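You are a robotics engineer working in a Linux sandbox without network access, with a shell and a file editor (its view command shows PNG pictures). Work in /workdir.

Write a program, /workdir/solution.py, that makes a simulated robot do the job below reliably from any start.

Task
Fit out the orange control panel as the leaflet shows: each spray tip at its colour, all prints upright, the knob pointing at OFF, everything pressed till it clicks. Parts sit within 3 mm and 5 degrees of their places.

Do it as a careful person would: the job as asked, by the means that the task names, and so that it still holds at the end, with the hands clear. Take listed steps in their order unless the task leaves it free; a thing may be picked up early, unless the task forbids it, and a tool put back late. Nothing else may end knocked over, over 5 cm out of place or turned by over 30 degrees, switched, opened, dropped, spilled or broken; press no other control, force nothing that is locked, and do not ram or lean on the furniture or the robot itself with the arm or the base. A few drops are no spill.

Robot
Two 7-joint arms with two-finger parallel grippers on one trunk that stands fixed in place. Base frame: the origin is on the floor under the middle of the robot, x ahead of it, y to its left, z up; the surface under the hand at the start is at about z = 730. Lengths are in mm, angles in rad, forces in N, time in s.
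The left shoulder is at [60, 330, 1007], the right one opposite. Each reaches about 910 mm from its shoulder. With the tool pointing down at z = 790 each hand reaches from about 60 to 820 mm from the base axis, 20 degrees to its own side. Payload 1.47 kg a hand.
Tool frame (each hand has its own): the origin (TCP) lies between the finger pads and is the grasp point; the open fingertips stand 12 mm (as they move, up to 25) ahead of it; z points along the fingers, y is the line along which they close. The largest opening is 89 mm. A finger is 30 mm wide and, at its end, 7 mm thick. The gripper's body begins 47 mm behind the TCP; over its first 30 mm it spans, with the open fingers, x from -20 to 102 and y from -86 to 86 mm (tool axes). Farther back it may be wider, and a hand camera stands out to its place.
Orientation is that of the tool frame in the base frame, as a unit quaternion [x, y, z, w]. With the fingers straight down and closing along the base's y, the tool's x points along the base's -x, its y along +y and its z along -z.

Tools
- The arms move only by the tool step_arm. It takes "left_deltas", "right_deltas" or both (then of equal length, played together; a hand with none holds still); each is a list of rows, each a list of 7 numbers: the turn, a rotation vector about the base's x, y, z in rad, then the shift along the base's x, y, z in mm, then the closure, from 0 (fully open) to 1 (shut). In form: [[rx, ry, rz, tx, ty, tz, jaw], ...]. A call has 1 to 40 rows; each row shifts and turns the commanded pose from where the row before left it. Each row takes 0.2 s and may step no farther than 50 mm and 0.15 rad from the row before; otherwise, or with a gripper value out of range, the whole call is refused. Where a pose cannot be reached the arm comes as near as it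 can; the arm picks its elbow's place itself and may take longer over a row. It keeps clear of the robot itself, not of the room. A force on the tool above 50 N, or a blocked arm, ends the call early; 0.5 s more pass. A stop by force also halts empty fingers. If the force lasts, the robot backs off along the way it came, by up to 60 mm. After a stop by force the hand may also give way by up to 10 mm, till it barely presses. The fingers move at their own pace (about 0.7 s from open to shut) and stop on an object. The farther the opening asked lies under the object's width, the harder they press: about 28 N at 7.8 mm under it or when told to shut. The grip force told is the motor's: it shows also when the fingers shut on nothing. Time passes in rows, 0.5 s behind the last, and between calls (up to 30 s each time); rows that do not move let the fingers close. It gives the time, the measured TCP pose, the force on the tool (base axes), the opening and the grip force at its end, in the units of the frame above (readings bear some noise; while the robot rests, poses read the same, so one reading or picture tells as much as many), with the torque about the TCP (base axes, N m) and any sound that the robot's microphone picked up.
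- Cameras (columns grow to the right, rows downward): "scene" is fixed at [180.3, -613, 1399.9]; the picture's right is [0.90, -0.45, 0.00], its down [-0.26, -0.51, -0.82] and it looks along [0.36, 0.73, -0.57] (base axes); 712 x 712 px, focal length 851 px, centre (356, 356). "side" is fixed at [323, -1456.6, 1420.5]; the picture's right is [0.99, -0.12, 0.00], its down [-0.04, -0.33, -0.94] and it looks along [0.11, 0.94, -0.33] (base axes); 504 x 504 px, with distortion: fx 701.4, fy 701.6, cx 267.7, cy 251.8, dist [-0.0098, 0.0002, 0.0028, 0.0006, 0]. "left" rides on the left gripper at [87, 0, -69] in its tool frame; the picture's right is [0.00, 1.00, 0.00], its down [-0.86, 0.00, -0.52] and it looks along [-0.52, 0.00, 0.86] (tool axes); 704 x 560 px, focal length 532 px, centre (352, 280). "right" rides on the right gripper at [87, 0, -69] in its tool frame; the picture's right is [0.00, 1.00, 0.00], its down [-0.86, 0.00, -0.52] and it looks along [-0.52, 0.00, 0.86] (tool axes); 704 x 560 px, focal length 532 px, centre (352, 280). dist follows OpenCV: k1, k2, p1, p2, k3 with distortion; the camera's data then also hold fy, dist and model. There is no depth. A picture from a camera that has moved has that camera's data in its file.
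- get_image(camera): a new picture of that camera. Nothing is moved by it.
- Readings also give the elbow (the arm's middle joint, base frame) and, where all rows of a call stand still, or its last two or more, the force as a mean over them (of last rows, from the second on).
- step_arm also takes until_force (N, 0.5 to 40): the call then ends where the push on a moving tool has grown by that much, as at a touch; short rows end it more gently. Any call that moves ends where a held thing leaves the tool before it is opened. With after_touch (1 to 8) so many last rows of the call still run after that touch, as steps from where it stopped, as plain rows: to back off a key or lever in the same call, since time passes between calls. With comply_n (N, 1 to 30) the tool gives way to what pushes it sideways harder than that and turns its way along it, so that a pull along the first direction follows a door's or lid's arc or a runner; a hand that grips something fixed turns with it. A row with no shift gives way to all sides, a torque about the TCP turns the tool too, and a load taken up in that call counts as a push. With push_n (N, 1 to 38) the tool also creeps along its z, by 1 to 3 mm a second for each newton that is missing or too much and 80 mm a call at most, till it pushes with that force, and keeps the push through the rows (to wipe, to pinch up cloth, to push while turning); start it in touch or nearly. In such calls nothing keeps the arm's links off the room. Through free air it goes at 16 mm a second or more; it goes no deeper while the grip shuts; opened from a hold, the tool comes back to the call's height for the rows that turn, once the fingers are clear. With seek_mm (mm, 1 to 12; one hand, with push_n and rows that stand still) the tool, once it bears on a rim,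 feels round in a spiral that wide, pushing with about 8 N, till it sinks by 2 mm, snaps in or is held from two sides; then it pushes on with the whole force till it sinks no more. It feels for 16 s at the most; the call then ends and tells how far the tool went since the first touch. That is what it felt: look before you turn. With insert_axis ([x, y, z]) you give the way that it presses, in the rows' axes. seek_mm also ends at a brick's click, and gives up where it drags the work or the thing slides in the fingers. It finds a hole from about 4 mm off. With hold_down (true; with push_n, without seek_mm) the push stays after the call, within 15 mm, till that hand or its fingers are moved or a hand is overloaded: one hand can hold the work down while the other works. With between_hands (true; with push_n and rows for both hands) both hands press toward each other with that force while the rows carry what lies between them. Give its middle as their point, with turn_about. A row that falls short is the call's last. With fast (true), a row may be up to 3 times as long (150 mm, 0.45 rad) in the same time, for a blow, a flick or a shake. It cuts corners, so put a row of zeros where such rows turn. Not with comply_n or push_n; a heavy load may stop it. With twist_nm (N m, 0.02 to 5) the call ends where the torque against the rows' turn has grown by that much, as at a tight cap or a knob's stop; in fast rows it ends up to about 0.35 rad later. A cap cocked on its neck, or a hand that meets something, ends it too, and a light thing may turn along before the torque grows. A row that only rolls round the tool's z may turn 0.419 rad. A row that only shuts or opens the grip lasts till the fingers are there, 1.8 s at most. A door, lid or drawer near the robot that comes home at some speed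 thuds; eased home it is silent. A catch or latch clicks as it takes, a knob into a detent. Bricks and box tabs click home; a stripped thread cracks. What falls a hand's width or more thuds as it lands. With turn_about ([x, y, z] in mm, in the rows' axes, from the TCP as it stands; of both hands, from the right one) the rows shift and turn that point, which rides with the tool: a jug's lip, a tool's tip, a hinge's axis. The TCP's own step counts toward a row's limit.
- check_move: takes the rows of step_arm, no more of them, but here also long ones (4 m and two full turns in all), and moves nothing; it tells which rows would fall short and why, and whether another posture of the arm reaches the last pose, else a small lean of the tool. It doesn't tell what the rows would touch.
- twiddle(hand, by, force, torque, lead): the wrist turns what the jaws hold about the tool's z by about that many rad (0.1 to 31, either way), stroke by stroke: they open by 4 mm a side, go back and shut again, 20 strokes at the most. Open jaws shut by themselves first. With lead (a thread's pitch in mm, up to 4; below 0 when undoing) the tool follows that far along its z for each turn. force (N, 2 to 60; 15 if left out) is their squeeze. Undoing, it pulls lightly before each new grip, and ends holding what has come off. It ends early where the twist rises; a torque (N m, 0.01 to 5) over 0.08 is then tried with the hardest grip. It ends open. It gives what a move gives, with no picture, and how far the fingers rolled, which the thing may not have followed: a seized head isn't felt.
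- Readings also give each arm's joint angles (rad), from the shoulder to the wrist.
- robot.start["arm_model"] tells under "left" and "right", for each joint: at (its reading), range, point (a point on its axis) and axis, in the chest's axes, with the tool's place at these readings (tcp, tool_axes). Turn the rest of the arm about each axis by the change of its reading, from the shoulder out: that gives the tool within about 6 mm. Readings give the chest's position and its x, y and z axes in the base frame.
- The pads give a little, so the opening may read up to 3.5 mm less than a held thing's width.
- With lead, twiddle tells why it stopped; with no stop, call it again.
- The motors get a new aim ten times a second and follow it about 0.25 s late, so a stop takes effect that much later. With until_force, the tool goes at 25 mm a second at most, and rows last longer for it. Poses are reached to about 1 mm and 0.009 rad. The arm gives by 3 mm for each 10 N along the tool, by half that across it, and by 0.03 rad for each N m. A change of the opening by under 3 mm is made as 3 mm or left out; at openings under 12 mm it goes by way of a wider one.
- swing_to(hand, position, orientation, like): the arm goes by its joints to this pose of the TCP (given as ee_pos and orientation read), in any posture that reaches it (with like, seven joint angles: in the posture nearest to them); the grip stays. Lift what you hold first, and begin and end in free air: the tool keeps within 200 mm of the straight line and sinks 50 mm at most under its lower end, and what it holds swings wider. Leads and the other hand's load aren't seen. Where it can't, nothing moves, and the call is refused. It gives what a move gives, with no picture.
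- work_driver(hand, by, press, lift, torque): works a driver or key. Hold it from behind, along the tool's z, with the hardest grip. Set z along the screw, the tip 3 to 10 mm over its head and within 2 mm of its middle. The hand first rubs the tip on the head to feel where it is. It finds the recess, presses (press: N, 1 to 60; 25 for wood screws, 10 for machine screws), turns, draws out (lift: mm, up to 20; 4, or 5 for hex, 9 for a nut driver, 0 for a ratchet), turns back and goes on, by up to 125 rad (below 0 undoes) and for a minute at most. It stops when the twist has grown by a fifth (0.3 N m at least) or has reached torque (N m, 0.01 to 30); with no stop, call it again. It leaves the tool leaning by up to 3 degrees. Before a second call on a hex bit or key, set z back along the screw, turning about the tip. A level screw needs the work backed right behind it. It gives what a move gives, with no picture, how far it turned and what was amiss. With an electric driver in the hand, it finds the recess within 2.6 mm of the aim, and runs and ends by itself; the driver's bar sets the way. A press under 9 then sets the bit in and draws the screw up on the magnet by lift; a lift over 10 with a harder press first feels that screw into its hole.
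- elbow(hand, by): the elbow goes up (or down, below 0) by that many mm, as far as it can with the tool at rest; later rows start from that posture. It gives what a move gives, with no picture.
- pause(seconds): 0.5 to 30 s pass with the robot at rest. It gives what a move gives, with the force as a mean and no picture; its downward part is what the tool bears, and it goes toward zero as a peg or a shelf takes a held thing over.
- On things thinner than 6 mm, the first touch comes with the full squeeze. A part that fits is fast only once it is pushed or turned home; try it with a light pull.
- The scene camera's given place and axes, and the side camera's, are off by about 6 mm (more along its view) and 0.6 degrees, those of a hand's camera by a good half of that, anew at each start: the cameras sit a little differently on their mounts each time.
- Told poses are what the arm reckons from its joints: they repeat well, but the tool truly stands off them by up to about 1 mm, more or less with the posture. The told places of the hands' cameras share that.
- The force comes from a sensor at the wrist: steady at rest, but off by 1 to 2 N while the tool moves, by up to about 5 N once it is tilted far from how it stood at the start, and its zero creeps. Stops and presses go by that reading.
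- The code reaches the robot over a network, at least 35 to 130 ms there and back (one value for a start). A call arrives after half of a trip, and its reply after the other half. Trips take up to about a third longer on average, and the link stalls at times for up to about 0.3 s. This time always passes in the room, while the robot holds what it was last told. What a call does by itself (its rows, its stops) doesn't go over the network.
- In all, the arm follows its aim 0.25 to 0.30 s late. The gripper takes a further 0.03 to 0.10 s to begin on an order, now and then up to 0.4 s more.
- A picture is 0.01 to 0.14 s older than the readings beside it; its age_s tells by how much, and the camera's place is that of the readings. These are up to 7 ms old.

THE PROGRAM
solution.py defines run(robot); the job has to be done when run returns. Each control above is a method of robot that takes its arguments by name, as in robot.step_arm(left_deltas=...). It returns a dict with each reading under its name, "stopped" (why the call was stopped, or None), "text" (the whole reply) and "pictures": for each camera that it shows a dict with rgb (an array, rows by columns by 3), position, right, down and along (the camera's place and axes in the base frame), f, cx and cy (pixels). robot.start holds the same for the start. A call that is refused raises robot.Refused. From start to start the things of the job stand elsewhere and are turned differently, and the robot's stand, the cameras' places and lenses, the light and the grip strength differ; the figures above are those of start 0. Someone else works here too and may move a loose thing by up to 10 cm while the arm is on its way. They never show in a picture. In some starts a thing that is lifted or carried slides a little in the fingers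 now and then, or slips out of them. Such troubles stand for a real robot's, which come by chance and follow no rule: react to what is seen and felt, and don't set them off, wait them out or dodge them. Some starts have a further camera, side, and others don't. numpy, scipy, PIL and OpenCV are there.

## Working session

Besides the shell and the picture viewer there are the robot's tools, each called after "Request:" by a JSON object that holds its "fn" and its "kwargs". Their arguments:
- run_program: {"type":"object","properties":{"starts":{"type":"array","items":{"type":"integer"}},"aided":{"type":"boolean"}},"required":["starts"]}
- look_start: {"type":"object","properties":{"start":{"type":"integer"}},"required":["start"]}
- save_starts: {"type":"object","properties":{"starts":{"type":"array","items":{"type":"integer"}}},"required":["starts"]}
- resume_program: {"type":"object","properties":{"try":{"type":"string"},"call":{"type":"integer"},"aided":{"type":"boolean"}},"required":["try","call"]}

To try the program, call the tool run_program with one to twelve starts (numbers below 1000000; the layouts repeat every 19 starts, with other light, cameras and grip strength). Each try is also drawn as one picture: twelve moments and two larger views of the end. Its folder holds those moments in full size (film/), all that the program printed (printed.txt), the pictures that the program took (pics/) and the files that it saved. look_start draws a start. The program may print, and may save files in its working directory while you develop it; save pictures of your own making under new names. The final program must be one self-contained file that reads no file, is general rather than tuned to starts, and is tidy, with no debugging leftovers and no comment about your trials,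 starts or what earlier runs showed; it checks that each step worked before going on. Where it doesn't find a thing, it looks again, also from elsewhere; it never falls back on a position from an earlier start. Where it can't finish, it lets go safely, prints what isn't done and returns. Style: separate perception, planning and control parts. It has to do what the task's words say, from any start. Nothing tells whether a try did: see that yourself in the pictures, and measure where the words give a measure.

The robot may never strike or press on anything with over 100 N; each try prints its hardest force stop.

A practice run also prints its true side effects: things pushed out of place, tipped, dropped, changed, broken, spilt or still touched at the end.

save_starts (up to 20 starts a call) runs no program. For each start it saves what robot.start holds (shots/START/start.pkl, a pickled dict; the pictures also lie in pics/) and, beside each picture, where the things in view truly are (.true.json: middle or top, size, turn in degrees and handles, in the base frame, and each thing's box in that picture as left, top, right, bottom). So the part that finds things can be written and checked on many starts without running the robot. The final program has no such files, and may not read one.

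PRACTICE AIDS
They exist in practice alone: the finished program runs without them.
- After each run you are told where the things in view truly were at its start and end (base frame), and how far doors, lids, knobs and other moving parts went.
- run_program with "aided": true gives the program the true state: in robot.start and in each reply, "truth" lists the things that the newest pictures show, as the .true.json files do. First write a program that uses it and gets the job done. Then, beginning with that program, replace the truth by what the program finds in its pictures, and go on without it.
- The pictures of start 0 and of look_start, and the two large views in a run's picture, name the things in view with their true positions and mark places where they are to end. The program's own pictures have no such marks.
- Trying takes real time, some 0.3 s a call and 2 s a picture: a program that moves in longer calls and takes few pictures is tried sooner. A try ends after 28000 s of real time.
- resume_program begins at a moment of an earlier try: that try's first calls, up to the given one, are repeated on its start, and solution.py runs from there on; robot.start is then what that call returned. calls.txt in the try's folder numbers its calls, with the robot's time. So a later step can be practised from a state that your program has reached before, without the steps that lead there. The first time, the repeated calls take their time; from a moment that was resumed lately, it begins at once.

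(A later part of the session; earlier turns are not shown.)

```bash
cd /workdir && cat src/70_scout.py src/38_bench.py
```

```text
class Scout:
    """Takes the hand cameras round the bench and keeps what is known of it up to date."""

    YAWS = {"right": (0, 0.4, 0.8, 1.2), "left": (0, 0.9, -0.9, 1.3, -1.3)}
    FIRST_SWEEP = (370, 550, 730), {"right": (-170, 30), "left": (230, 400)}
    OTHER_SWEEP = (300, 460, 640, 800), {"right": (-310, -90), "left": (120, 310, 470)}
    SIDES = ((0, 0.45, 290), (1.57, 0.35, 290), (-1.57, 0.6, 290), (2.6, 0.5, 260), (-2.6, 0.75, 260))

    def __init__(self, hands, bench):
        self.hands, self.bench = hands, bench

    def view_of(self, hand, target, distance, slants, yaws):
        """A picture of the target from the first of the given directions that the hand can take, or None."""
        poses = viewing_poses(target, distance, slants, yaws)
        postures, found = hand.planner.postures(poses)
        outline = spread(poses, hand.planner.HAND)
        found &= (self.bench.room.distance(outline).min(1) > 25) & (outline[..., 2].min(1) > TABLE_Z + 100)
        for k in np.flatnonzero(found):
            if hand.has_way_to(postures[k]):
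                hand.swing(poses[k], postures[k])
                return hand.look()
        return None

    def views_round(self, hand, target, sides=SIDES):
        """Pictures of the target from several sides, each given as (yaw, slant, distance)."""
        hand.take_over()
        hand.set_opening(FULL_OPENING)
        views = [self.view_of(hand, target, distance, slant + 0.15 * np.arange(4), yaw + np.array([0, 0.4, -0.4]))
                 for yaw, slant, distance in sides]
        return list(filter(None, views))

    def sweep(self, xs, rows):
        """Pictures of the whole bench from above."""
        views = []
        for name, hand in sorted(self.hands.items(), key=lambda entry: (entry[1].is_parked, entry[0] == "left")):
            hand.take_over()
            hand.set_opening(FULL_OPENING)
            targets = [(x, y, TABLE_Z + 10) for k, y in enumerate(rows[name]) for x in xs[::(-1) ** k]]
            own = [self.view_of(hand, target, 340, (0, 0.2, 0.4, 0.55, 0.7), self.YAWS[name]) for target in targets]
            own = list(filter(None, own))
            if own and not hand.camera.tint.any():
                learn_tint(hand.camera, own)
            views += own
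        if not views:
            raise Setback("no hand can get a view of the bench")
        return views

    def place_panel(self, views):
        pose, score = find_slab(PANEL, views)
        note('slab', score, pose[:3, 3], np.degrees(heading(pose)))
        if score < 0.3:
            raise Setback("the panel wasn't found")
        self.bench.panel = pose

    def panel_fits(self, views):
        """The views that show the panel well, each as (view, fit)."""
        shape, freedom = Assembly(self.bench.fitted_panel()), (5, 5, 5, 0.01, 0.01, 0.02)
        fits = [fit_edges(shape, best_fit(PANEL, [self.bench.panel], [view], 10, freedom)[0], [view], freedom)
                for view in views]
        note('fits', [(round(fit.support, 2), fit.count) for fit in fits])
        sightings = [(view, fit) for view, fit in zip(views, fits) if fit.support > 0.5 and fit.count > 300]
        if len(sightings) < 2:
            raise Setback("the panel isn't where it was")
        return sightings

    def calibrate(self, hand):
        """Learn where the hand's camera truly sits, by viewing the panel from several sides. Returns the views."""
        views = self.views_round(hand, self.bench.panel[:3, 3])
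        for _ in range(2):
            hand.camera.mount, self.bench.panel = calibrate_mount(self.panel_fits(views), self.bench.panel)
        return views

    def survey(self):
        """The first look at everything."""
        bench = self.bench
        views = self.sweep(*self.FIRST_SWEEP)
        bench.room.wall_y = find_wall(views) or np.inf
        bench.room.leaflets = find_leaflets(views) or bench.room.leaflets
        self.place_panel(views)
        close = [view for name in ("left", "right") for view in self.calibrate(self.hands[name])]
        rack, score = find_slab(RACK, views)
        bench.rack = rack if score > 0.25 else None
        bench.steps = leaflet_steps(read_labels(bench.panel, close))
        self.take_stock(views + close)

    def look_again(self, hand):
        """Look at the place under the hand, where something went wrong, and then at everything."""
        spot = np.r_[hand.pose[:2, 3], TABLE_Z + 10]
        views = self.views_round(hand, spot, self.SIDES[:3]) + self.sweep(*self.FIRST_SWEEP)
        self.place_panel(views)
        views += self.views_round(self.hands["left"], self.bench.panel[:3, 3])
        self.take_stock(views)

    def take_stock(self, views):
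        """Find the loose parts and the clutter; look from elsewhere if a part is missing."""
        bench = self.bench
        find_parts(bench, views, least=0.28)
        if bench.missing():
            views = views + self.sweep(*self.OTHER_SWEEP)
            find_parts(bench, views, least=0.12)
        note('stock', [(p.kind.name, round(p.score, 2), p.middle.round().tolist()) for p in bench.loose], [k.name for k in bench.missing()])
        bench.clutter = Clutter(views, bench.things(), bench.open_table())
@dataclass(eq=False)
class Seat:
    """A part's place on the panel: its pose there, whether it was brought there, is in, and has clicked."""
    kind: Kind
    local: np.ndarray
    tried: bool = False
    filled: bool = False
    home: bool = False

    def __str__(self):
        return f"the {self.kind.name} at ({self.local[0, 3]:.0f}, {self.local[1, 3]:.0f}) on the panel"


def leaflet_steps(label_colours):
    """The seats, in the leaflet's steps."""
    def seats(*kinds):
        return [Seat(kind, shift(*SEATS[kind.name])) for kind in kinds]
    return [[Seat(GROMMET, shift(*hole)) for hole in TIP_HOLES], seats(METER, GAUGE), seats(ROCKER, INDICATOR), seats(KNOB),
            [Seat(TIPS[colour], shift(*hole, GROMMET.shape.high)) for colour, hole in zip(label_colours, TIP_HOLES)]]


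@dataclass
class Bench:
    """What is known of the bench, with the sightings and the tool's poses that have led to setbacks."""
    room: object
    panel: np.ndarray = None
    rack: np.ndarray = None
    clutter: Clutter = None
    loose: list = field(default_factory=list)
    steps: list = field(default_factory=list)
    false_leads: list = field(default_factory=list)
    bad_holds: list = field(default_factory=list)

    @property
    def seats(self):
        return [seat for step in self.steps for seat in step]

    def fitted_panel(self, but=None):
        """The panel with what is on it, as (shape, pose in its frame)."""
        pieces = [(seat.kind.shape, seat.local) for seat in self.seats if seat.filled and seat is not but]
        bare_shaft = not any(shape is KNOB.shape for shape, _ in pieces)
        return [(PANEL, np.eye(4)), *pieces] + [(SHAFT, shift(*SEATS["knob"]))] * bare_shaft

    def things(self, but=None):
        """Everything known but one part or seat, as (shape, pose)."""
        things = [(shape, self.panel @ local) for shape, local in self.fitted_panel(but)]
        things += [(RACK, self.rack)] * (self.rack is not None)
        return things + [(part.kind.shape, part.pose) for part in self.loose if part is not but]

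    def solids(self, but=None):
        return [solid for thing in self.things(but) for solid in solids_of(*thing)]

    def missing(self):
        """The kinds of which fewer lie about than seats are empty."""
        return [kind for kind in KINDS if sum(part.kind is kind for part in self.loose)
                < sum(seat.kind is kind and not seat.filled for seat in self.seats)]

    def open_table(self):
        return (self.room.distance(MAP_POINTS) > 8) & (MAP_POINTS[..., 0] > 255)

    def bare(self, level):
        """Where on the map nothing known stands at this height over the table."""
        points = MAP_POINTS + (level + 2) * UP
        gaps = [solid.distance(points) for solid in self.solids()]
        return np.min(gaps, 0) > 3

    def adopt(self, sightings, least):
        """Take the best sightings for the missing parts. Those far off, or where a close look failed, count less."""
        def merit(seen):
            failures = sum(lead.kind is seen.kind and lead.overlaps(seen) for lead in self.false_leads)
            far_off = self.panel[1, 3] - seen.pose[1, 3] > 380
            return seen.score * 0.5 ** (failures + far_off)

        for seen in sorted(filter(None, sightings), key=merit, reverse=True):
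            if merit(seen) > least and seen.kind in self.missing() and not any(map(seen.overlaps, self.loose)):
                self.loose.append(seen)


def find_in_seat(bench, seat, views):
    """A sighting of the seat's part if it has stuck on its way in."""
    kind, home = seat.kind, bench.panel @ seat.local
    leans = [(0, 0), *circle(0, 0, 0.15)[::12], *circle(0, 0, 0.33)[::8]]
    guesses = [home @ shift(z=height) @ turn(*lean) for height in np.arange(1, kind.entry + 2, 2) for lean in leans]
    return sight_at(kind, guesses, views, 6, LEANING)


def find_parts(bench, views, least):
    """Bring the bench's loose parts up to date: confirm the known ones, then look for those that are missing."""
    again = [(part, sight_at(part.kind, [part.pose], views, 4)) for part in bench.loose]
    bench.loose = [part for part, seen in again if seen is None or seen.score > 0.2]
    table = bench.open_table() & bench.bare(10)
    sightings = [seen for kind in bench.missing() for seen in find_lying(kind, views, table)]
    if bench.rack is not None:
        for kind, hole in itertools.product(set(bench.missing()) & set(TIPS.values()), RACK_HOLES):
            sightings.append(sight_at(kind, [bench.rack @ shift(*hole, -RACK_DEPTH) @ kind.standing], views, 3))
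    bench.adopt(sightings, 0.35)

    on_panel = ~bench.bare(PANEL_HEIGHT - 5) & bench.bare(PANEL_HEIGHT)
    for kind in bench.missing():
        sightings += [find_in_seat(bench, seat, views) for seat in bench.seats
                      if seat.kind is kind and seat.tried and not seat.filled]
        sightings += find_fallen(kind, views, table & bench.bare(10), "table", 0.0)
        sightings += find_fallen(kind, views, on_panel, "orange", PANEL_HEIGHT)
    bench.adopt(sightings, least)
    bench.loose = [sight_leaning(part, views) if part.score < 0.45 else part for part in bench.loose]
```

```bash
cd /workdir && cat src/10_geometry.py src/20_things.py
```

```text
"""Fit out the orange control panel in the leaflet's order.

Sections: geometry, the things of the job, perception, planning, control, the job.
Lengths are in mm, angles in rad, forces in N. Poses are 4 x 4 matrices.
"""
import copy
import itertools
from collections import Counter, defaultdict
from dataclasses import dataclass, field, replace
from functools import cache, cached_property

import cv2
import numpy as np
from scipy import ndimage
from scipy.optimize import least_squares, linear_sum_assignment
from scipy.spatial.transform import Rotation

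# =============================================================================
# Geometry
# =============================================================================

UP = np.array([0.0, 0.0, 1.0])


def unit(v):
    v = np.asarray(v, float)
    return v / np.maximum(np.linalg.norm(v, axis=-1, keepdims=True), 1e-9)


def wrap(angle):
    return (angle + np.pi) % (2 * np.pi) - np.pi


def frame(rotation=np.eye(3), position=(0, 0, 0)):
    pose = np.eye(4)
    pose[:3, :3] = rotation
    pose[:3, 3] = position
    return pose


def shift(x=0.0, y=0.0, z=0.0):
    return frame(position=(x, y, z))


def turn(x=0.0, y=0.0, z=0.0):
    return frame(Rotation.from_rotvec([x, y, z]).as_matrix())


def inverse(pose):
    return frame(pose[:3, :3].T, -pose[:3, :3].T @ pose[:3, 3])


def carry(pose, points):
    """Points of a frame, expressed in the frame's parent."""
    return np.asarray(points, float) @ pose[:3, :3].T + pose[:3, 3]


def moved(pose, step):
    """The pose, shifted along its parent's axes."""
    return frame(pose[:3, :3], pose[:3, 3] + step)


def turn_between(start, end):
    """Rotation vector, in the parent's axes, from one pose to another."""
    return Rotation.from_matrix(end[:3, :3] @ start[:3, :3].T).as_rotvec()


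def swing_onto(a, b):
    """The least rotation that takes direction a to direction b."""
    a, b = unit(a), unit(b)
    axis = np.cross(a, b)
    return Rotation.from_rotvec(unit(axis) * np.arctan2(np.linalg.norm(axis), a @ b)).as_matrix()


def heading(pose, axis=0):
    return float(np.arctan2(pose[1, axis], pose[0, axis]))


def spun_like(pose, other):
    """The pose, turned about its own z as near to the other as it goes."""
    return pose @ turn(z=heading(inverse(pose) @ other))


def gap_xy(a, b):
    return float(np.linalg.norm(a[:2, 3] - b[:2, 3]))


TOOL_DOWN = turn(y=np.pi)
TABLE_Z = 730.0
CAMERA_MOUNT = frame(np.array([[0, 1, 0], [-0.8557, 0, -0.5175], [-0.5175, 0, 0.8557]]).T, (87, 0, -69))
FULL_OPENING = 88.8


def fingertip_reach(opening):
    """How far the fingertips stand ahead of the TCP; the linkage swings them forward as it shuts."""
    return float(np.sqrt(55.0 ** 2 - (opening / 2 - 8.6) ** 2) - 30.2)


# =============================================================================
# The things of the job
# =============================================================================

COLOURS = ("table", "black", "white", "steel", "red", "yellow", "green", "blue", "orange", "wood", "display", "any")


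def circle(x, y, radius):
    angles = np.linspace(0, 2 * np.pi, 72, endpoint=False)
    return np.stack([x + radius * np.cos(angles), y + radius * np.sin(angles)], 1)


def oblong(x, y, width, height):
    return np.array([(-1, -1), (1, -1), (1, 1), (-1, 1)]) * (width / 2, height / 2) + (x, y)


def along_polygon(corners, spacing):
    """Evenly spaced points on a closed polygon, with its direction at each."""
    sides = np.roll(corners, -1, 0) - corners
    ends = np.cumsum(np.linalg.norm(sides, axis=1))
    count = max(8, round(ends[-1] / spacing))
    places = (np.arange(count) + 0.5) * ends[-1] / count
    side = np.searchsorted(ends, places)
    directions = unit(sides[side])
    return corners[side] + sides[side] - directions * (ends[side] - places)[:, None], directions


@dataclass
class Tier:
    """A slice of a thing between two heights: a cylinder or tube of one width, or a box of two.

    Its top edge may have a chamfer, its bottom edge a lead-in and its bore a countersink.
    """
    low: float
    high: float
    width: tuple
    colour: str
    bore: float = 0.0
    chamfer: float = 0.0
    lead: float = 0.0
    countersink: float = 0.0
    is_dome: bool = False

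    @property
    def is_round(self):
        return len(self.width) == 1

    def outline(self, inset=0.0):
        width = np.subtract(self.width, 2 * inset)
        return circle(0, 0, width[0] / 2) if self.is_round else oblong(0, 0, *width)

    def rims(self):
        """Its level edges, each as (corners, height). A dome has none."""
        rims = {(self.lead, self.low), (0, self.low + self.lead), (0, self.high - self.chamfer), (self.chamfer, self.high)}
        if self.bore:
            wall = (self.width[0] - self.bore) / 2
            rims |= {(wall, self.low), (wall, self.high - self.countersink), (wall - self.countersink, self.high)}
        return [(self.outline(inset), z) for inset, z in sorted(rims) if not self.is_dome]

    def first_hit(self, eye, rays):
        """How far along each ray from the eye the tier is met; inf where it is missed."""
        def slab(axis, low, high):
            ends = (np.array([[low], [high]]) - eye[axis]) / (rays[:, axis] + 1e-12)
            return ends.min(0), ends.max(0)

        def tube(radius):
            a, b = (rays[:, :2] ** 2).sum(1) + 1e-12, rays[:, :2] @ eye[:2]
            square = b * b - a * (eye[:2] @ eye[:2] - radius ** 2)
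            root = np.where(square > 0, np.sqrt(np.abs(square)), -np.inf)
            return (-b - root) / a, (-b + root) / a

        spans = [slab(2, self.low, self.high)]
        spans += [tube(self.width[0] / 2)] if self.is_round else [slab(i, -w / 2, w / 2) for i, w in enumerate(self.width)]
        enter, leave = np.max([s[0] for s in spans], 0), np.min([s[1] for s in spans], 0)
        if self.bore:
            into, out = tube(self.bore / 2)
            enter = np.where((enter > into) & (enter < out), out, enter)
        return np.where((enter < leave) & (enter > 0), enter, np.inf)


class Shape:
    """Tiers stacked along z, with coloured patches on the last one's top. A print reads along x, upright along y."""

    def __init__(self, tiers, patches=(), spacing=1.2, relief=0.0):
        self.tiers, self.spacing, self.face = list(tiers), spacing, tiers[-1].high + relief
        self.low, self.high = min(t.low for t in tiers), max(t.high for t in tiers)
        self.middle = (self.low + self.high) / 2
        self.head = max(tiers, key=lambda tier: tier.width[0])
        self.radius = float(np.linalg.norm(self.head.width) / 2)
        self.paint = np.full((round(8 * self.radius) + 1,) * 2, COLOURS.index(tiers[-1].colour), np.uint8)
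        for colour, corners in patches:
            cv2.fillPoly(self.paint, [np.int32(np.round((corners + self.radius) * 4))], COLOURS.index(colour))
        loops = [rim for tier in tiers for rim in tier.rims()]
        loops += [(corners, self.face) for _, corners in patches]
        lines = [(*along_polygon(corners, spacing), z) for corners, z in loops]
        points = np.vstack([np.c_[xy, np.full(len(xy), z)] for xy, _, z in lines])
        tangents = np.vstack([np.c_[direction, np.zeros(len(direction))] for _, direction, _ in lines])
        _, first, count = np.unique(points.round(2), axis=0, return_index=True, return_counts=True)
        self.rim_points, self.rim_tangents = points[first[count == 1]], tangents[first[count == 1]]

    def cast(self, eye, rays):
        """For rays in the shape's frame: the distance to it, and the colour met (-1 for none)."""
        hits = np.array([tier.first_hit(eye, rays) for tier in self.tiers])
        distance = hits.min(0)
        met = np.isfinite(distance)
        colours = np.where(met, np.array([COLOURS.index(tier.colour) for tier in self.tiers])[hits.argmin(0)], -1)
        points = eye + rays * np.where(met, distance, 0)[:, None]
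        on_top = met & (np.abs(points[:, 2] - self.tiers[-1].high) < 1e-4) & (hits.argmin(0) == len(hits) - 1)
        column, row = np.round((points[on_top, :2] + self.radius) * 4).astype(int).T
        colours[on_top] = self.paint[row, column]
        return distance, colours

    def edges(self, eye):
        """The edges that show from the eye, as (points, tangents) in the shape's frame."""
        points, tangents = [self.rim_points], [self.rim_tangents]
        for tier in (tier for tier in self.tiers if not tier.is_dome):
            if tier.is_round:
                radius = tier.width[0] / 2
                spread_angle = np.arccos(min(1.0, radius / max(np.hypot(*eye[:2]), 1e-6)))
                angles = np.arctan2(eye[1], eye[0]) + np.array([-1, 1]) * spread_angle
                feet = radius * np.c_[np.cos(angles), np.sin(angles)]
            else:
                feet = tier.outline()
            heights = np.arange(tier.low + self.spacing, tier.high - self.spacing / 2, self.spacing)
            points.append(np.array([(*foot, z) for foot in feet for z in heights]).reshape(-1, 3))
            tangents.append(np.tile(UP, (len(points[-1]), 1)))
        points, tangents = np.vstack(points), np.vstack(tangents)
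        rays = unit(points - eye)
        shown = self.cast(eye, rays)[0] > np.linalg.norm(points - eye, axis=1) - 1.0 - 1.5 * self.head.chamfer
        shown &= np.abs((rays * tangents).sum(1)) < 0.95
        return points[shown], tangents[shown]


class Squashed:
    """A soft shape, narrowed along its y by a factor."""

    def __init__(self, shape, factor):
        self.shape, self.scale = shape, np.array([1, factor, 1])

    def edges(self, eye):
        points, tangents = self.shape.edges(eye / self.scale)
        return points * self.scale, unit(tangents * self.scale)


class Assembly:
    """Shapes that are fixed to one another, each with its pose in the common frame."""

    def __init__(self, pieces):
        self.pieces = pieces

    def edges(self, eye):
        edges = [(pose, *shape.edges(carry(inverse(pose), eye))) for shape, pose in self.pieces]
        points = np.vstack([carry(pose, points) for pose, points, _ in edges])
        tangents = np.vstack([tangents @ pose[:3, :3].T for pose, _, tangents in edges])
        shown = np.ones(len(points), bool)
        for shape, pose in self.pieces:
            distance = shape.cast(carry(inverse(pose), eye), unit(points - eye) @ pose[:3, :3])[0]
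            shown &= distance > np.linalg.norm(points - eye, axis=1) - 1.0
        return points[shown], tangents[shown]


PANEL_HEIGHT = 34.0
TIP_HOLES = [(u, 40.0) for u in (-104.0, -52.0, 0.0, 52.0, 104.0)]
LABELS = [(u * 1.004, 62.2) for u, _ in TIP_HOLES]
SEATS = {"gauge": (-102.0, -34.0), "meter": (-36.0, -34.0), "indicator": (16.0, -34.0),
         "rocker": (58.0, -34.0), "knob": (110.0, -34.0)}
HOLES = [circle(*hole, 9.25) for hole in TIP_HOLES] + [
    circle(*SEATS["gauge"], 21.3), oblong(*SEATS["meter"], 40.5, 20.5),
    circle(*SEATS["indicator"], 8.3), oblong(*SEATS["rocker"], 18.5, 26.5)]
PANEL = Shape([Tier(-PANEL_HEIGHT, 0, (290, 144), "orange")],
              [("any", hole) for hole in HOLES] + [("any", oblong(*label, 33.6, 8.6)) for label in LABELS], spacing=2)
SHAFT = Shape([Tier(0, 12, (6,), "steel")])
RACK_HOLES = [(u, 0.0) for u in (-88.0, -44.0, 0.0, 44.0, 88.0)]
RACK_HEIGHT, RACK_DEPTH = 16.0, 12.0
RACK = Shape([Tier(-RACK_HEIGHT, -12, (236, 34), "wood"), Tier(-12, 0, (212, 34), "wood")],
             [("any", circle(*hole, 7)) for hole in RACK_HOLES], spacing=2)
TIP_COLOURS = ("red", "yellow", "green", "white", "black")

LEAFLET_WIDTH, LEAFLET_HEIGHT, LEAFLET_LEAN = 420.0, 275.0, 0.52


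@dataclass(eq=False)
class Kind:
    """A kind of part. Its origin lies on its axis, at the shoulder that comes to rest on the panel.

    `cue` is a patch of colour that gives it away: (colour, height on its axis, radius).
    `marks` tell which way up its print is: each a list of polygons, lighter than their ground unless `ink` is -1.
    """
    name: str
    shape: Shape
    cue: tuple
    lies: bool = False
    is_soft: bool = False
    marks: tuple = ()
    ink: int = 1

    @property
    def has_print(self):
        return bool(self.marks)

    @property
    def entry(self):
        """How far the part slides into its hole, or onto its shaft."""
        return -self.shape.low or SHAFT.high

    @property
    def well_in(self):
        """The height over its seat from which the part slides on by itself, as far as its catch."""
        return 0.4 * self.entry

    @property
    def standing(self):
        return shift(z=-self.shape.low)

    @property
    def inverted(self):
        return shift(z=self.shape.high) @ turn(y=np.pi)

    @property
    def lying(self):
        """The ways to lie on a side."""
        widths = self.shape.head.width
        return [shift(z=widths[k % len(widths)] / 2) @ turn(y=np.pi / 2) @ turn(z=k * np.pi / 2)
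                for k in range(1 if self.shape.head.is_round else 4)]

    @property
    def usual_rests(self):
        return self.lying if self.lies else [self.standing]

    @property
    def all_rests(self):
        return [self.standing, self.inverted, *self.lying]


def strokes(width, *lines):
    """Thin oblongs along lines, each a list of points."""
    oblongs = []
    for start, end in (np.array(pair, float) for line in lines for pair in itertools.pairwise(line)):
        aside = unit(end - start)[::-1] * (width / 2, -width / 2)
        oblongs.append(np.array([start - aside, start + aside, end + aside, end - aside]))
    return oblongs


def letter_o(x, y, radius):
    return [*circle(x, y, radius)[::6], (x + radius, y)]


def letter_f(x, y):
    return [(x, y - 2.1), (x, y + 2), (x + 2.4, y + 2)], [(x, y), (x + 2.2, y)]


def dial():
    """The gauge's hub, its needle, which rests at the first tick, and its ticks."""
    ways = [np.array([np.cos(angle), np.sin(angle)]) for angle in np.radians(np.linspace(225, -45, 21))]
    ticks = [[(19.3 if k % 5 else 17.5) * way, 21.0 * way] for k, way in enumerate(ways)]
    return [HUB, *strokes(0.9, [0 * ways[0], 17 * ways[0]]), *strokes(0.45, *ticks)]


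HUB = circle(0, 0, 2.15)
DISPLAY = oblong(0, 2.5, 36.3, 11.6)
POINTER = np.array([(-3.9, 0), (3.9, 0), (0, 15.2)])
WORD_ON = strokes(0.7, letter_o(-2.7, 5.8, 2.2), [(1.2, 3.3), (1.2, 8.3), (4.8, 3.3), (4.8, 8.3)])
WORD_OFF = strokes(0.7, letter_o(-3.7, -6.9, 1.9), *letter_f(-0.3, -6.9), *letter_f(3.4, -6.9))

GROMMET = Kind("grommet",
               Shape([Tier(-7, 0, (18,), "black", 12.3, lead=0.8),
                      Tier(0, 8, (26,), "black", 12.3, chamfer=1, countersink=1.2)]),
               ("black", 4, 13), is_soft=True)
GAUGE = Kind("gauge",
             Shape([Tier(-15.5, 0, (41.4,), "black"), Tier(0, 11.5, (50,), "steel", 45, chamfer=0.9),
                    Tier(0, 9.3, (45,), "white")], [("any", HUB)], relief=0.5),
             ("white", 10, 23), marks=(dial(),), ink=-1)
METER = Kind("meter",
             Shape([Tier(-16.2, 0, (39.6, 20.2), "black", lead=1.2), Tier(0, 8.8, (45.8, 26.2), "black", chamfer=0.8)],
                   [("display", DISPLAY)]),
             ("display", 9, 13), marks=([DISPLAY],))
ROCKER = Kind("rocker",
              Shape([Tier(-16.5, 0, (18.2, 25.6), "black", lead=1), Tier(0, 7.8, (23.7, 31.7), "black", chamfer=0.6),
                     Tier(7.8, 10.5, (16.3, 24), "red")]),
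              ("red", 10, 11), marks=(WORD_ON, WORD_OFF))
INDICATOR = Kind("indicator",
                 Shape([Tier(-11.8, 0, (15.8,), "black", lead=0.4), Tier(0, 9.1, (22,), "steel", chamfer=1),
                        Tier(9.1, 11.4, (16.4,), "blue"), Tier(11.4, 14.7, (9,), "blue", is_dome=True)]),
                 ("blue", 10, 6), lies=True)
KNOB = Kind("knob", Shape([Tier(0, 18.3, (31.4,), "black", chamfer=1)], [("white", POINTER)], relief=0.6),
            ("black", 12, 16), marks=([POINTER],))
TIP_STEM = [Tier(-17, -12.4, (11.8,), "steel"), Tier(-12.4, -9.1, (9.4,), "steel"), Tier(-9.1, 0, (11.8,), "steel")]
TIPS = {colour: Kind(f"{colour} tip",
                     Shape([*TIP_STEM, Tier(0, 15.9, (21.9,), colour, 14.6, chamfer=1), Tier(0, 10, (14.6,), colour)],
                           [("steel", circle(0, 0, 4.7))], relief=1.8),
                     (colour, 8, 10), lies=True)
        for colour in TIP_COLOURS}
KINDS = [GROMMET, METER, GAUGE, ROCKER, INDICATOR, KNOB, *TIPS.values()]
```

```bash
cd /workdir && cat src/30_views.py src/32_calib.py src/33_mosaic.py src/34_search.py
```

```text
# =============================================================================
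# Perception
# =============================================================================


def sample(image, pixels):
    """Interpolated values of an image at an array of pixel positions."""
    grid = np.float32(pixels).reshape(len(pixels), -1, 2) - 0.5
    values = cv2.remap(image, grid[..., 0], grid[..., 1], cv2.INTER_LINEAR, borderMode=cv2.BORDER_REPLICATE)
    return values.reshape(pixels.shape[:-1] + image.shape[2:])


def soft_step(value, width):
    return 0.5 + 0.5 * np.tanh(value / width)


def tones_of(rgb):
    """Lightness and two colour differences, all on a log scale."""
    red, green, blue = np.moveaxis(np.log(rgb + 8), -1, 0)
    return np.stack([(red + green + blue) / 3, red - green, green - blue], -1)


@dataclass
class Camera:
    """What has been learnt about a hand camera: its place on the hand, and the tint that it gives the grey table."""
    mount: np.ndarray = field(default_factory=CAMERA_MOUNT.copy)
    tint: np.ndarray = field(default_factory=lambda: np.zeros(3, np.float32))


class View:
    """One picture of a hand camera, with the pose that it was taken from."""

    HUES = {"red": (6, 17, 0.55), "orange": (39, 14, 0.7), "wood": (57, 14, 0.3), "yellow": (80, 14, 0.6),
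            "green": (138, 25, 0.35), "blue": (-116, 25, 0.3), "display": (111, 25, 0.09)}

    def __init__(self, picture, tool, opening, camera):
        self.tool, self.opening, self.camera = tool, opening, camera
        self.focal, self.centre = picture["f"], np.array([picture["cx"], picture["cy"]])
        self.rgb = cv2.GaussianBlur(np.float32(picture["rgb"]), (0, 0), 0.7)
        self.size = np.array(self.rgb.shape[1::-1])
        self.free = self.beside_fingers(opening)

    @property
    def pose(self):
        return self.tool @ self.camera.mount

    def pixels_of(self, local):
        return self.centre + self.focal * local[..., :2] / np.maximum(local[..., 2:], 1.0)

    def project(self, points):
        return self.pixels_of(carry(inverse(self.pose), points))

    def rays(self, pixels):
        return unit(np.c_[(pixels - self.centre) / self.focal, np.ones(len(pixels))]) @ self.pose[:3, :3].T

    def beside_fingers(self, opening):
        free = np.ones(self.rgb.shape[:2], np.uint8)
        half, tip = opening / 2, fingertip_reach(opening)
        for side in (1, -1):
            for ys, zs in (((half - 1, half + 8), (tip - 40, tip + 1)), ((half, half + 15), (tip - 40, tip - 12)),
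                           ((half, half + 35), (tip - 70, tip - 34))):
                corners = np.array(list(itertools.product((-17, 17), np.multiply(ys, side), zs)))
                outline = cv2.convexHull(np.int32(self.pixels_of(carry(inverse(self.camera.mount), corners))))
                cv2.fillConvexPoly(free, outline, 0)
        return free > 0

    def without(self, things, margin=3):
        """The same view with some things, each a (shape, pose), blanked out."""
        covered = np.zeros(self.free.shape, np.uint8)
        for shape, pose in things:
            points = carry(pose, shape.rim_points)
            if carry(inverse(self.pose), points)[:, 2].min() > 20:
                cv2.fillConvexPoly(covered, cv2.convexHull(np.int32(self.project(points))), 1)
        view = copy.copy(self)
        view.free = self.free & (cv2.dilate(covered, np.ones((2 * margin + 1,) * 2, np.uint8)) == 0)
        return view

    @cached_property
    def tones(self):
        return tones_of(self.rgb) - self.camera.tint

    @cached_property
    def lightness(self):
        """Lightness against that of the table round about, which takes out soft shadows."""
        small = self.tones[5::10, 5::10]
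        grey = self.free[5::10, 5::10] & (np.hypot(small[..., 1], small[..., 2]) < 0.07)
        grey |= not grey.any()
        nearest = ndimage.distance_transform_edt(~grey, return_distances=False, return_indices=True)
        span = int(np.clip(11 * self.focal / (self.pose[2, 3] - TABLE_Z), 13, 41)) | 1
        table = ndimage.median_filter(small[..., 0][tuple(nearest)], span, mode="reflect")
        return self.tones[..., 0] - cv2.resize(cv2.GaussianBlur(table, (0, 0), 1.5), tuple(self.size))

    @cached_property
    def colours(self):
        """How well each pixel goes with each of the COLOURS, from 0 to 255."""
        first, second = self.tones[..., 1], self.tones[..., 2]
        hue, strength = np.arctan2(second, first), np.hypot(first, second)
        maps = {name: np.exp(-(wrap(hue - np.radians(mid)) / np.radians(width)) ** 4) * soft_step(strength - least, least / 3)
                for name, (mid, width, least) in self.HUES.items()}
        maps["display"] *= soft_step(0.4 - strength, 0.1)
        maps["steel"] = soft_step(0.35 - strength, 0.15)
        maps["black"] = soft_step(-0.42 - self.lightness, 0.22) * soft_step(0.45 - strength, 0.2)
        maps["white"] = soft_step(self.lightness - 0.22, 0.2) * soft_step(0.24 - strength, 0.08)
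        maps["table"] = soft_step(0.11 - strength, 0.04) * (1 - maps["black"]) * (1 - maps["white"])
        maps["any"] = 1 - np.maximum(maps["orange"], maps["wood"])
        return np.uint8(255 * np.array([maps[name] for name in COLOURS]))

    @cached_property
    def grain(self):
        """Edge strength (0 to 1) times the cosine and sine of twice the edge's direction."""
        scale = 8 * (self.rgb.mean(2, keepdims=True) + 25)
        across, down = (cv2.Sobel(self.rgb, cv2.CV_32F, *order) / scale for order in ((1, 0), (0, 1)))
        xx, yy, xy = (cv2.GaussianBlur(part.sum(2), (0, 0), 0.8) for part in (across ** 2, down ** 2, across * down))
        return np.dstack([xx - yy, 2 * xy]) / (xx + yy + 0.06 ** 2)[..., None]

    def shows(self, pixels, border=3):
        inside = ((pixels > border) & (pixels < self.size - border)).all(-1)
        column, row = np.moveaxis(np.clip(pixels, 0, self.size - 1).astype(int), -1, 0)
        return inside & self.free[row, column]

    def edges_of(self, shape, pose):
        """A shape's edges in this picture: (points in its frame, pixels, normals in the picture)."""
        points, tangents = shape.edges(carry(inverse(pose), self.pose[:3, 3]))
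        pixels = self.project(carry(pose, points))
        ahead = unit(self.project(carry(pose, points + 0.1 * tangents)) - pixels)
        shown = self.shows(pixels)
        return points[shown], pixels[shown], ahead[shown, ::-1] * (1, -1)

    def nearest_edges(self, pixels, normals, reach):
        """How far along each normal the picture's edge lies, and how clear it is (0 to 1)."""
        steps = np.arange(-np.ceil(reach) - 1.5, np.ceil(reach) + 1.6, 0.5)
        line = pixels[:, None] + steps[:, None] * normals[:, None]
        sideways = normals[:, None, ::-1] * (1, -1)
        profile = sum(sample(self.rgb, line + k * sideways) for k in (-1, 0, 1)) / 3
        slope = np.linalg.norm(profile[:, 4:] - profile[:, :-4], axis=2) / 2
        slope /= profile.mean((1, 2))[:, None] + 25
        before, here, after = slope[:, :-2], slope[:, 1:-1], slope[:, 2:]
        places = steps[3:-3]
        merit = np.sqrt(here) * ((here >= before) & (here > after)) * np.exp(-0.7 * (places / reach) ** 2)
        best = np.arange(len(pixels)), merit.argmax(1)
        bend = np.minimum(before[best] - 2 * here[best] + after[best], -1e-9)
        offsets = places[best[1]] + np.clip(0.25 * (before[best] - after[best]) / bend, -0.25, 0.25)
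        clear = here[best] ** 2 / (here[best] ** 2 + 0.06 ** 2)
        return offsets, clear * (merit[best] > 0) * self.shows(pixels + offsets[:, None] * normals)


def nudged(pose, twist):
    """The pose, shifted and turned about its own origin along its parent's axes."""
    return frame(Rotation.from_rotvec(twist[3:]).as_matrix() @ pose[:3, :3], pose[:3, 3] + twist[:3])


def twist_between(start, end):
    return np.r_[end[:3, 3] - start[:3, 3], turn_between(start, end)]


@dataclass
class Fit:
    """A fitted pose, the share of its edges that the pictures bear out, and how firmly they fix it."""
    pose: np.ndarray
    support: float
    count: int
    information: np.ndarray


def edge_equations(shape, pose, view, reach):
    """Per edge point: its shift in the picture for a twist of the shape, the shift wanted, and a weight."""
    points, pixels, normals = view.edges_of(shape, pose)
    if not len(points):
        return np.zeros((0, 8))
    offsets, clear = view.nearest_edges(pixels, normals, reach)
    world = carry(pose, points)
    local = carry(inverse(view.pose), world)
    slopes = np.c_[normals, -(normals * local[:, :2]).sum(1) / local[:, 2]] * view.focal / local[:, 2:]
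    slopes = slopes @ view.pose[:3, :3].T
    return np.c_[slopes, np.cross(world - pose[:3, 3], slopes), offsets, clear]


def fit_edges(shape, pose, views, freedom, reaches=(4, 3, 2, 1.5), axes=np.eye(3)):
    """The pose near the given one that lays the shape's edges on those in the views.

    `freedom` holds how far the shifts along the three axes and the turns about them may plausibly be off.
    """
    both = np.kron(np.eye(2), axes)
    guess, prior = pose, both @ np.diag(1 / np.square(freedom)) @ both.T
    for reach in reaches:
        table = np.vstack([edge_equations(shape, pose, view, reach) for view in views])
        slopes, offsets, clear = table[:, :6], table[:, 6], table[:, 7]
        twist = np.zeros(6)
        for scale in np.geomspace(reach, max(0.5, reach / 5), 5):
            misses = offsets - slopes @ twist
            weights = clear / (1 + (misses / scale) ** 2) ** 2
            information = slopes.T @ (slopes * weights[:, None])
            twist = np.linalg.solve(information + prior,
                                    slopes.T @ (weights * offsets) + prior @ twist_between(pose, guess))
        pose = nudged(pose, twist)
    support = (clear * np.exp(-0.5 * misses ** 2)).sum() / max(len(clear), 1)
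    return Fit(pose, float(support), len(clear), information)


def calibrate_mount(sightings, panel):
    """The camera's true place on its hand, from fits of the panel in views with different turns.

    A sighting is (view, fit). Returns the mount and the panel's pose.
    """
    spreads = np.array([2.5, 2.5, 6, 0.007, 0.007, 0.007, 5, 5, 0.6, 1e-4, 1e-4, 0.03])
    level = frame(turn(z=heading(panel))[:3, :3], (*panel[:2, 3], TABLE_Z + PANEL_HEIGHT))
    seen = []
    for view, fit in sightings:
        lever = np.eye(6)
        lever[:3, 3:] = np.cross(np.eye(3), fit.pose[:3, 3] - view.tool[:3, 3]).T
        scatter = np.linalg.inv(fit.information / 2 + 1e-6 * np.eye(6))
        scatter += lever @ np.diag([0.3 ** 2] * 3 + [0.001 ** 2] * 3) @ lever.T
        seen.append((view.tool, inverse(view.pose) @ fit.pose, np.linalg.cholesky(np.linalg.inv(scatter)).T))

    def unpack(x):
        return CAMERA_MOUNT @ nudged(np.eye(4), (x * spreads)[:6]), nudged(level, (x * spreads)[6:])

    def misses(x):
        mount, pose = unpack(x)
        return np.concatenate([x] + [weight @ twist_between(pose, tool @ mount @ local) for tool, local, weight in seen])

    return unpack(least_squares(misses, np.zeros(12), loss="soft_l1", f_scale=2.0).x)


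def learn_tint(camera, views):
    """Most of what the views show of the bench is bare grey table."""
    points = MAP_POINTS[::3, ::3].reshape(-1, 3)
    points = points[(points[:, 0] < 720) & (points[:, 1] < 450)]
    tones = []
    for view in views:
        pixels = view.project(points)
        tones.append(tones_of(sample(view.rgb, pixels[None])[0, view.shows(pixels)]))
    tints = np.vstack(tones)[:, 1:]
    tint = np.median(tints[np.abs(tints).max(1) < 0.35], 0)
    camera.tint[1:] = np.median(tints[np.linalg.norm(tints - tint, axis=1) < 0.08], 0)


MAP_STEP = 2.0
MAP_X, MAP_Y = np.arange(220, 920, MAP_STEP), np.arange(-440, 680, MAP_STEP)
MAP_POINTS = np.stack(np.meshgrid(MAP_X, MAP_Y, [TABLE_Z], indexing="ij"), -1)[:, :, 0]


def top_view(views, layer, height=0.0):
    """A map of the bench at a height, averaged from each view's layer; steep views count most."""
    points = MAP_POINTS + (0, 0, height)
    total, weights = 0.0, 1e-6
    for view in views:
        pixels = view.project(points)
        weight = view.shows(pixels) * unit(view.pose[:3, 3] - points)[..., 2] ** 6
        total = total + (sample(np.float32(layer(view)), pixels).T * weight.T).T
        weights = weights + weight
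    return (total.T / weights.T).T


def colour_layer(name):
    return lambda view: view.colours[COLOURS.index(name)] / 255


def grid_of(radius, step):
    """Level shifts that fill a circle."""
    marks = np.arange(-np.floor(radius / step), np.floor(radius / step) + 1) * step
    points = np.stack(np.meshgrid(marks, marks, [0.0]), -1).reshape(-1, 3)
    return points[np.linalg.norm(points, axis=1) <= radius + 1e-6]


def picture_moves(view, pose, shifts):
    return (view.project(pose[:3, 3] + shifts) - view.project(pose[:3, 3]))[:, None]


def edge_likeness(shape, pose, view, shifts):
    """For each shift of the pose: how well the picture bears out the shape's edges, from 0 to 1."""
    _, pixels, normals = view.edges_of(shape, pose)
    if len(pixels) < 20:
        return np.zeros(len(shifts))
    few = slice(None, None, len(pixels) // 150 + 1)
    doubled = np.c_[normals[few, 0] ** 2 - normals[few, 1] ** 2, 2 * normals[few].prod(1)]
    return (sample(view.grain, pixels[few] + picture_moves(view, pose, shifts)) * doubled).sum(-1).clip(0).mean(1)


def colour_likeness(shape, pose, view, shifts):
    """For each shift of the pose: how well the picture shows the shape's colours in it and not round it."""
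    pixels, moves = view.project(carry(pose, shape.rim_points)), picture_moves(view, pose, shifts)
    low, high = pixels.min(0), pixels.max(0)
    cells = np.stack(np.meshgrid(*np.linspace(1.15 * low - 0.15 * high, 1.15 * high - 0.15 * low, 26).T), -1)
    local = inverse(pose)
    colours = shape.cast(carry(local, view.pose[:3, 3]), view.rays(cells.reshape(-1, 2)) @ local[:3, :3].T)[1]
    colours, shown = colours.reshape(cells.shape[:2]), view.shows(cells)

    def agreement(colour, where):
        column, row = np.moveaxis(np.clip(cells[where & shown] + moves, 0, view.size - 1).astype(int), -1, 0)
        return view.colours[colour, row, column].mean(1) / 255 if column.size else np.full(len(shifts), 0.5)

    present = [colour for colour in range(len(COLOURS)) if (colours == colour).sum() >= 5]
    inside = np.array([agreement(colour, colours == colour) for colour in present] or [0.0])
    near, nearby = (cv2.dilate(np.uint8(colours >= 0), np.ones((k, k), np.uint8)) > 0 for k in (3, 7))
    around = 1 - (shape.head.colour != "steel") * agreement(COLOURS.index(shape.head.colour), nearby & ~near)
    return np.exp(np.mean(np.log(inside + 0.03), 0)) * np.sqrt(around)


def likeness(shape, pose, view, shifts, doubt=0.0):
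    """Edges and colours together. `doubt` discounts the colours, which mislead in the hand's shadow."""
    colours = colour_likeness(shape, pose, view, shifts)
    return edge_likeness(shape, pose, view, shifts) * (doubt + (1 - doubt) * colours)


def views_on(views, point, radius, most=3):
    """The views that show a ball best: whole, near and from above."""
    def merit(view):
        way = view.pose[:3, 3] - point
        ring = view.project(point) + circle(0, 0, radius * view.focal / np.linalg.norm(way))[::6]
        return view.shows(ring).mean() ** 6 * unit(way)[2] ** 2 / np.linalg.norm(way) * (way @ view.pose[:3, 2] < 0)
    ranked = sorted(views, key=merit, reverse=True)
    return [view for view in ranked[:most] if merit(view) > max(0.3 * merit(ranked[0]), 1e-4)]


@dataclass(eq=False)
class Sighting:
    """A part that has been seen, and how well the pictures bore it out."""
    kind: Kind
    pose: np.ndarray
    score: float

    @property
    def middle(self):
        return carry(self.pose, (0, 0, self.kind.shape.middle))

    def overlaps(self, other):
        room = (min(self.kind.shape.head.width) + min(other.kind.shape.head.width)) / 2
        return np.linalg.norm(self.middle - other.middle) < 0.75 * room


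def best_fit(shape, guesses, views, reach, freedom, doubt=0.0):
    """The best of the guessed poses, each moved by up to `reach`, fitted to the edges: (pose, score)."""
    def scores(pose, shifts):
        return [likeness(shape, pose, view, shifts, doubt) for view in views]

    shifts = grid_of(reach, np.clip(reach / 10, 0.6, 1.5))
    totals = np.array([np.sum(scores(guess, shifts), 0) for guess in guesses])
    fitted = []
    for k in np.argsort(-totals.max(1))[:3]:
        pose = fit_edges(shape, moved(guesses[k], shifts[totals[k].argmax()]), views, freedom, (3, 2, 1.5)).pose
        fitted.append((pose, float(np.max(scores(pose, grid_of(0.7, 0.7)), 1).mean())))
    return max(fitted, key=lambda entry: entry[1])


def best_oblong(share, size, rim, yaws):
    """Where on a map an oblong has most of the share inside it and least in the rim round it: (response, pose)."""
    marks = np.arange(-np.ceil(max(size) / 2 / MAP_STEP) - 15, np.ceil(max(size) / 2 / MAP_STEP) + 16) * MAP_STEP
    offsets = np.stack(np.meshgrid(marks, marks, [0], indexing="ij"), -1)[:, :, 0]
    best = (-np.inf, np.eye(4))
    for yaw in np.radians(yaws):
        beyond = (np.abs(carry(turn(z=-yaw), offsets)[..., :2]) - np.divide(size, 2)).max(-1)
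        inside, outside = soft_step(-beyond, 1.0), np.abs(beyond - 6) < 6
        kernel = inside / inside.sum() - rim * outside / outside.sum()
        response = cv2.filter2D(np.float32(share), -1, np.float32(kernel), borderType=cv2.BORDER_CONSTANT)
        if response.max() > best[0]:
            best = (response.max(), moved(turn(z=yaw), MAP_POINTS[np.unravel_index(response.argmax(), response.shape)]))
    return best


def find_slab(shape, views):
    """A large oblong thing of one colour, such as the panel or the rack: (pose, score)."""
    share = top_view(views, colour_layer(shape.head.colour), -shape.low)
    rough = best_oblong(share, shape.head.width, 0.5, range(0, 180, 2))[1] @ shift(z=-shape.low)
    guesses = [rough @ shift(x=slide) @ turn(z=flip + yaw)
               for flip in (0, np.pi) for yaw in np.radians((-1.5, 0, 1.5)) for slide in (-16, 0, 16)]
    fits = [best_fit(shape, guesses, [view], 10, (5, 5, 0.5, 0.003, 0.003, 0.03))
            for view in views_on(views, rough[:3, 3], 60)]
    return max(fits, key=lambda entry: entry[1], default=(rough, 0.0))


def find_wall(views):
    """The y of the wall at the left, whose foot is a long straight edge on the table; None if there is none."""
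    tones = top_view(views, lambda view: np.dstack([view.lightness, 3 * view.tones[..., 1:]]))
    seen = top_view(views, lambda view: view.free) > 0.5
    steps = np.linalg.norm(tones[:, 4:] - tones[:, :-4], axis=2) * (seen[:, 4:] & seen[:, :-4])
    line = np.median(steps[(MAP_X > 280) & (MAP_X < 680)], 0) * (MAP_Y[2:-2] > 420)
    return MAP_Y[2:-2][np.argmax(line > 0.8 * line.max())] if line.max() > 0.08 else None


def find_leaflets(views):
    """Poses of the middles of the leaflets' feet, where the table gives way to paper; x points behind them."""
    paper = ndimage.uniform_filter1d(top_view(views, colour_layer("white")), 3, axis=0)
    seen = top_view(views, lambda view: view.free) > 0.5
    rise = (np.roll(paper, -2, 0) - np.roll(paper, 2, 0) - 0.3) * seen * ((MAP_X > 600) & (MAP_X < 900))[:, None]
    leaflets = []
    for _ in range(3):
        response, pose = best_oblong(rise, (MAP_STEP, LEAFLET_WIDTH), 0, np.arange(-15, 15.1, 0.5))
        if response < 0.06:
            break
        leaflets.append(pose)
        rise[np.abs(carry(inverse(pose), MAP_POINTS)[..., 1]) < LEAFLET_WIDTH / 2] = -0.3
    return leaflets


def spots_on(share, radius, allowed, most):
    """The places on a map where a patch of about this radius stands out best."""
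    inner, outer = (cv2.GaussianBlur(np.float32(share), (0, 0), factor * radius / MAP_STEP) for factor in (0.55, 1.6))
    response = (inner - outer) * allowed
    peaks = np.argwhere((response == ndimage.maximum_filter(response, 9)) & (response > 0.04))
    return [MAP_POINTS[tuple(peak)] for peak in sorted(peaks, key=lambda peak: -response[tuple(peak)])[:most]]


def guesses_at(kind, rests, spot, height):
    """Poses of the kind, in each rest and heading, that put this height on its axis over the spot."""
    poses = []
    for rest in rests:
        any_turn = abs(rest[2, 2]) > 0.99 and kind.shape.head.is_round and not (kind is KNOB and rest[2, 2] > 0)
        for yaw in [0.0] if any_turn else np.arange(0, 2 * np.pi, np.pi / 12):
            pose = turn(z=yaw) @ rest
            poses.append(moved(pose, spot - carry(pose, (0, 0, height)) * (1, 1, 0)))
    return poses


ON_TABLE, LEANING = (3, 3, 0.3, 0.01, 0.01, 0.15), (3, 3, 2, 0.15, 0.15, 0.15)


def sight_at(kind, guesses, views, reach, freedom=ON_TABLE, doubt=0.0):
    chosen = views_on(views, carry(guesses[0], (0, 0, kind.shape.middle)), kind.shape.radius + 6)
    return Sighting(kind, *best_fit(kind.shape, guesses, chosen, reach, freedom, doubt)) if chosen else None


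def better_of(seen, other):
    """The first sighting, unless the other is clearly better."""
    return other if other and other.score > 1.15 * seen.score else seen


def sight_leaning(seen, views, doubt=0.0):
    """The sighting again, in case the part leans on something."""
    shape = seen.kind.shape
    floor = carry(seen.pose, shape.rim_points)[:, 2].min()
    guesses = [seen.pose]
    for angle, way in itertools.product((0.2, 0.4, 0.6), np.arange(6) * np.pi / 3):
        axis = turn(z=heading(seen.pose, 2) + way)[:3, 1]
        tipped = shift(*seen.middle) @ turn(*angle * axis) @ shift(*-seen.middle) @ seen.pose
        guesses.append(moved(tipped, (floor - carry(tipped, shape.rim_points)[:, 2].min()) * UP))
    leaning = sight_at(seen.kind, guesses, views, 6, LEANING, doubt)
    tips = leaning and np.linalg.norm(leaning.pose[2, :3] - seen.pose[2, :3]) > 0.1
    return better_of(seen, leaning) if tips else seen


def find_lying(kind, views, allowed):
    """Sightings of the kind in its usual rests, wherever its telltale colour shows on the table."""
    colour, height, radius = kind.cue
    share = top_view(views, colour_layer(colour), carry(kind.usual_rests[0], (0, 0, height))[2])
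    return [sight_at(kind, guesses_at(kind, kind.usual_rests, spot, height), views, 6)
            for spot in spots_on(share, radius, allowed, 14 if colour == "black" else 4)]


def find_fallen(kind, views, allowed, ground, level):
    """Sightings of the kind in any rest, wherever something hides a ground of this colour and level."""
    share = top_view(views, lambda view: 1 - colour_layer(ground)(view), level + 10) * allowed
    sightings = []
    for spot in spots_on(share, kind.shape.radius, allowed, 8):
        rough = sight_at(kind, guesses_at(kind, kind.all_rests, spot + level * UP, kind.shape.middle), views, 12)
        sightings.append(rough and sight_leaning(rough, views))
    return sightings
```

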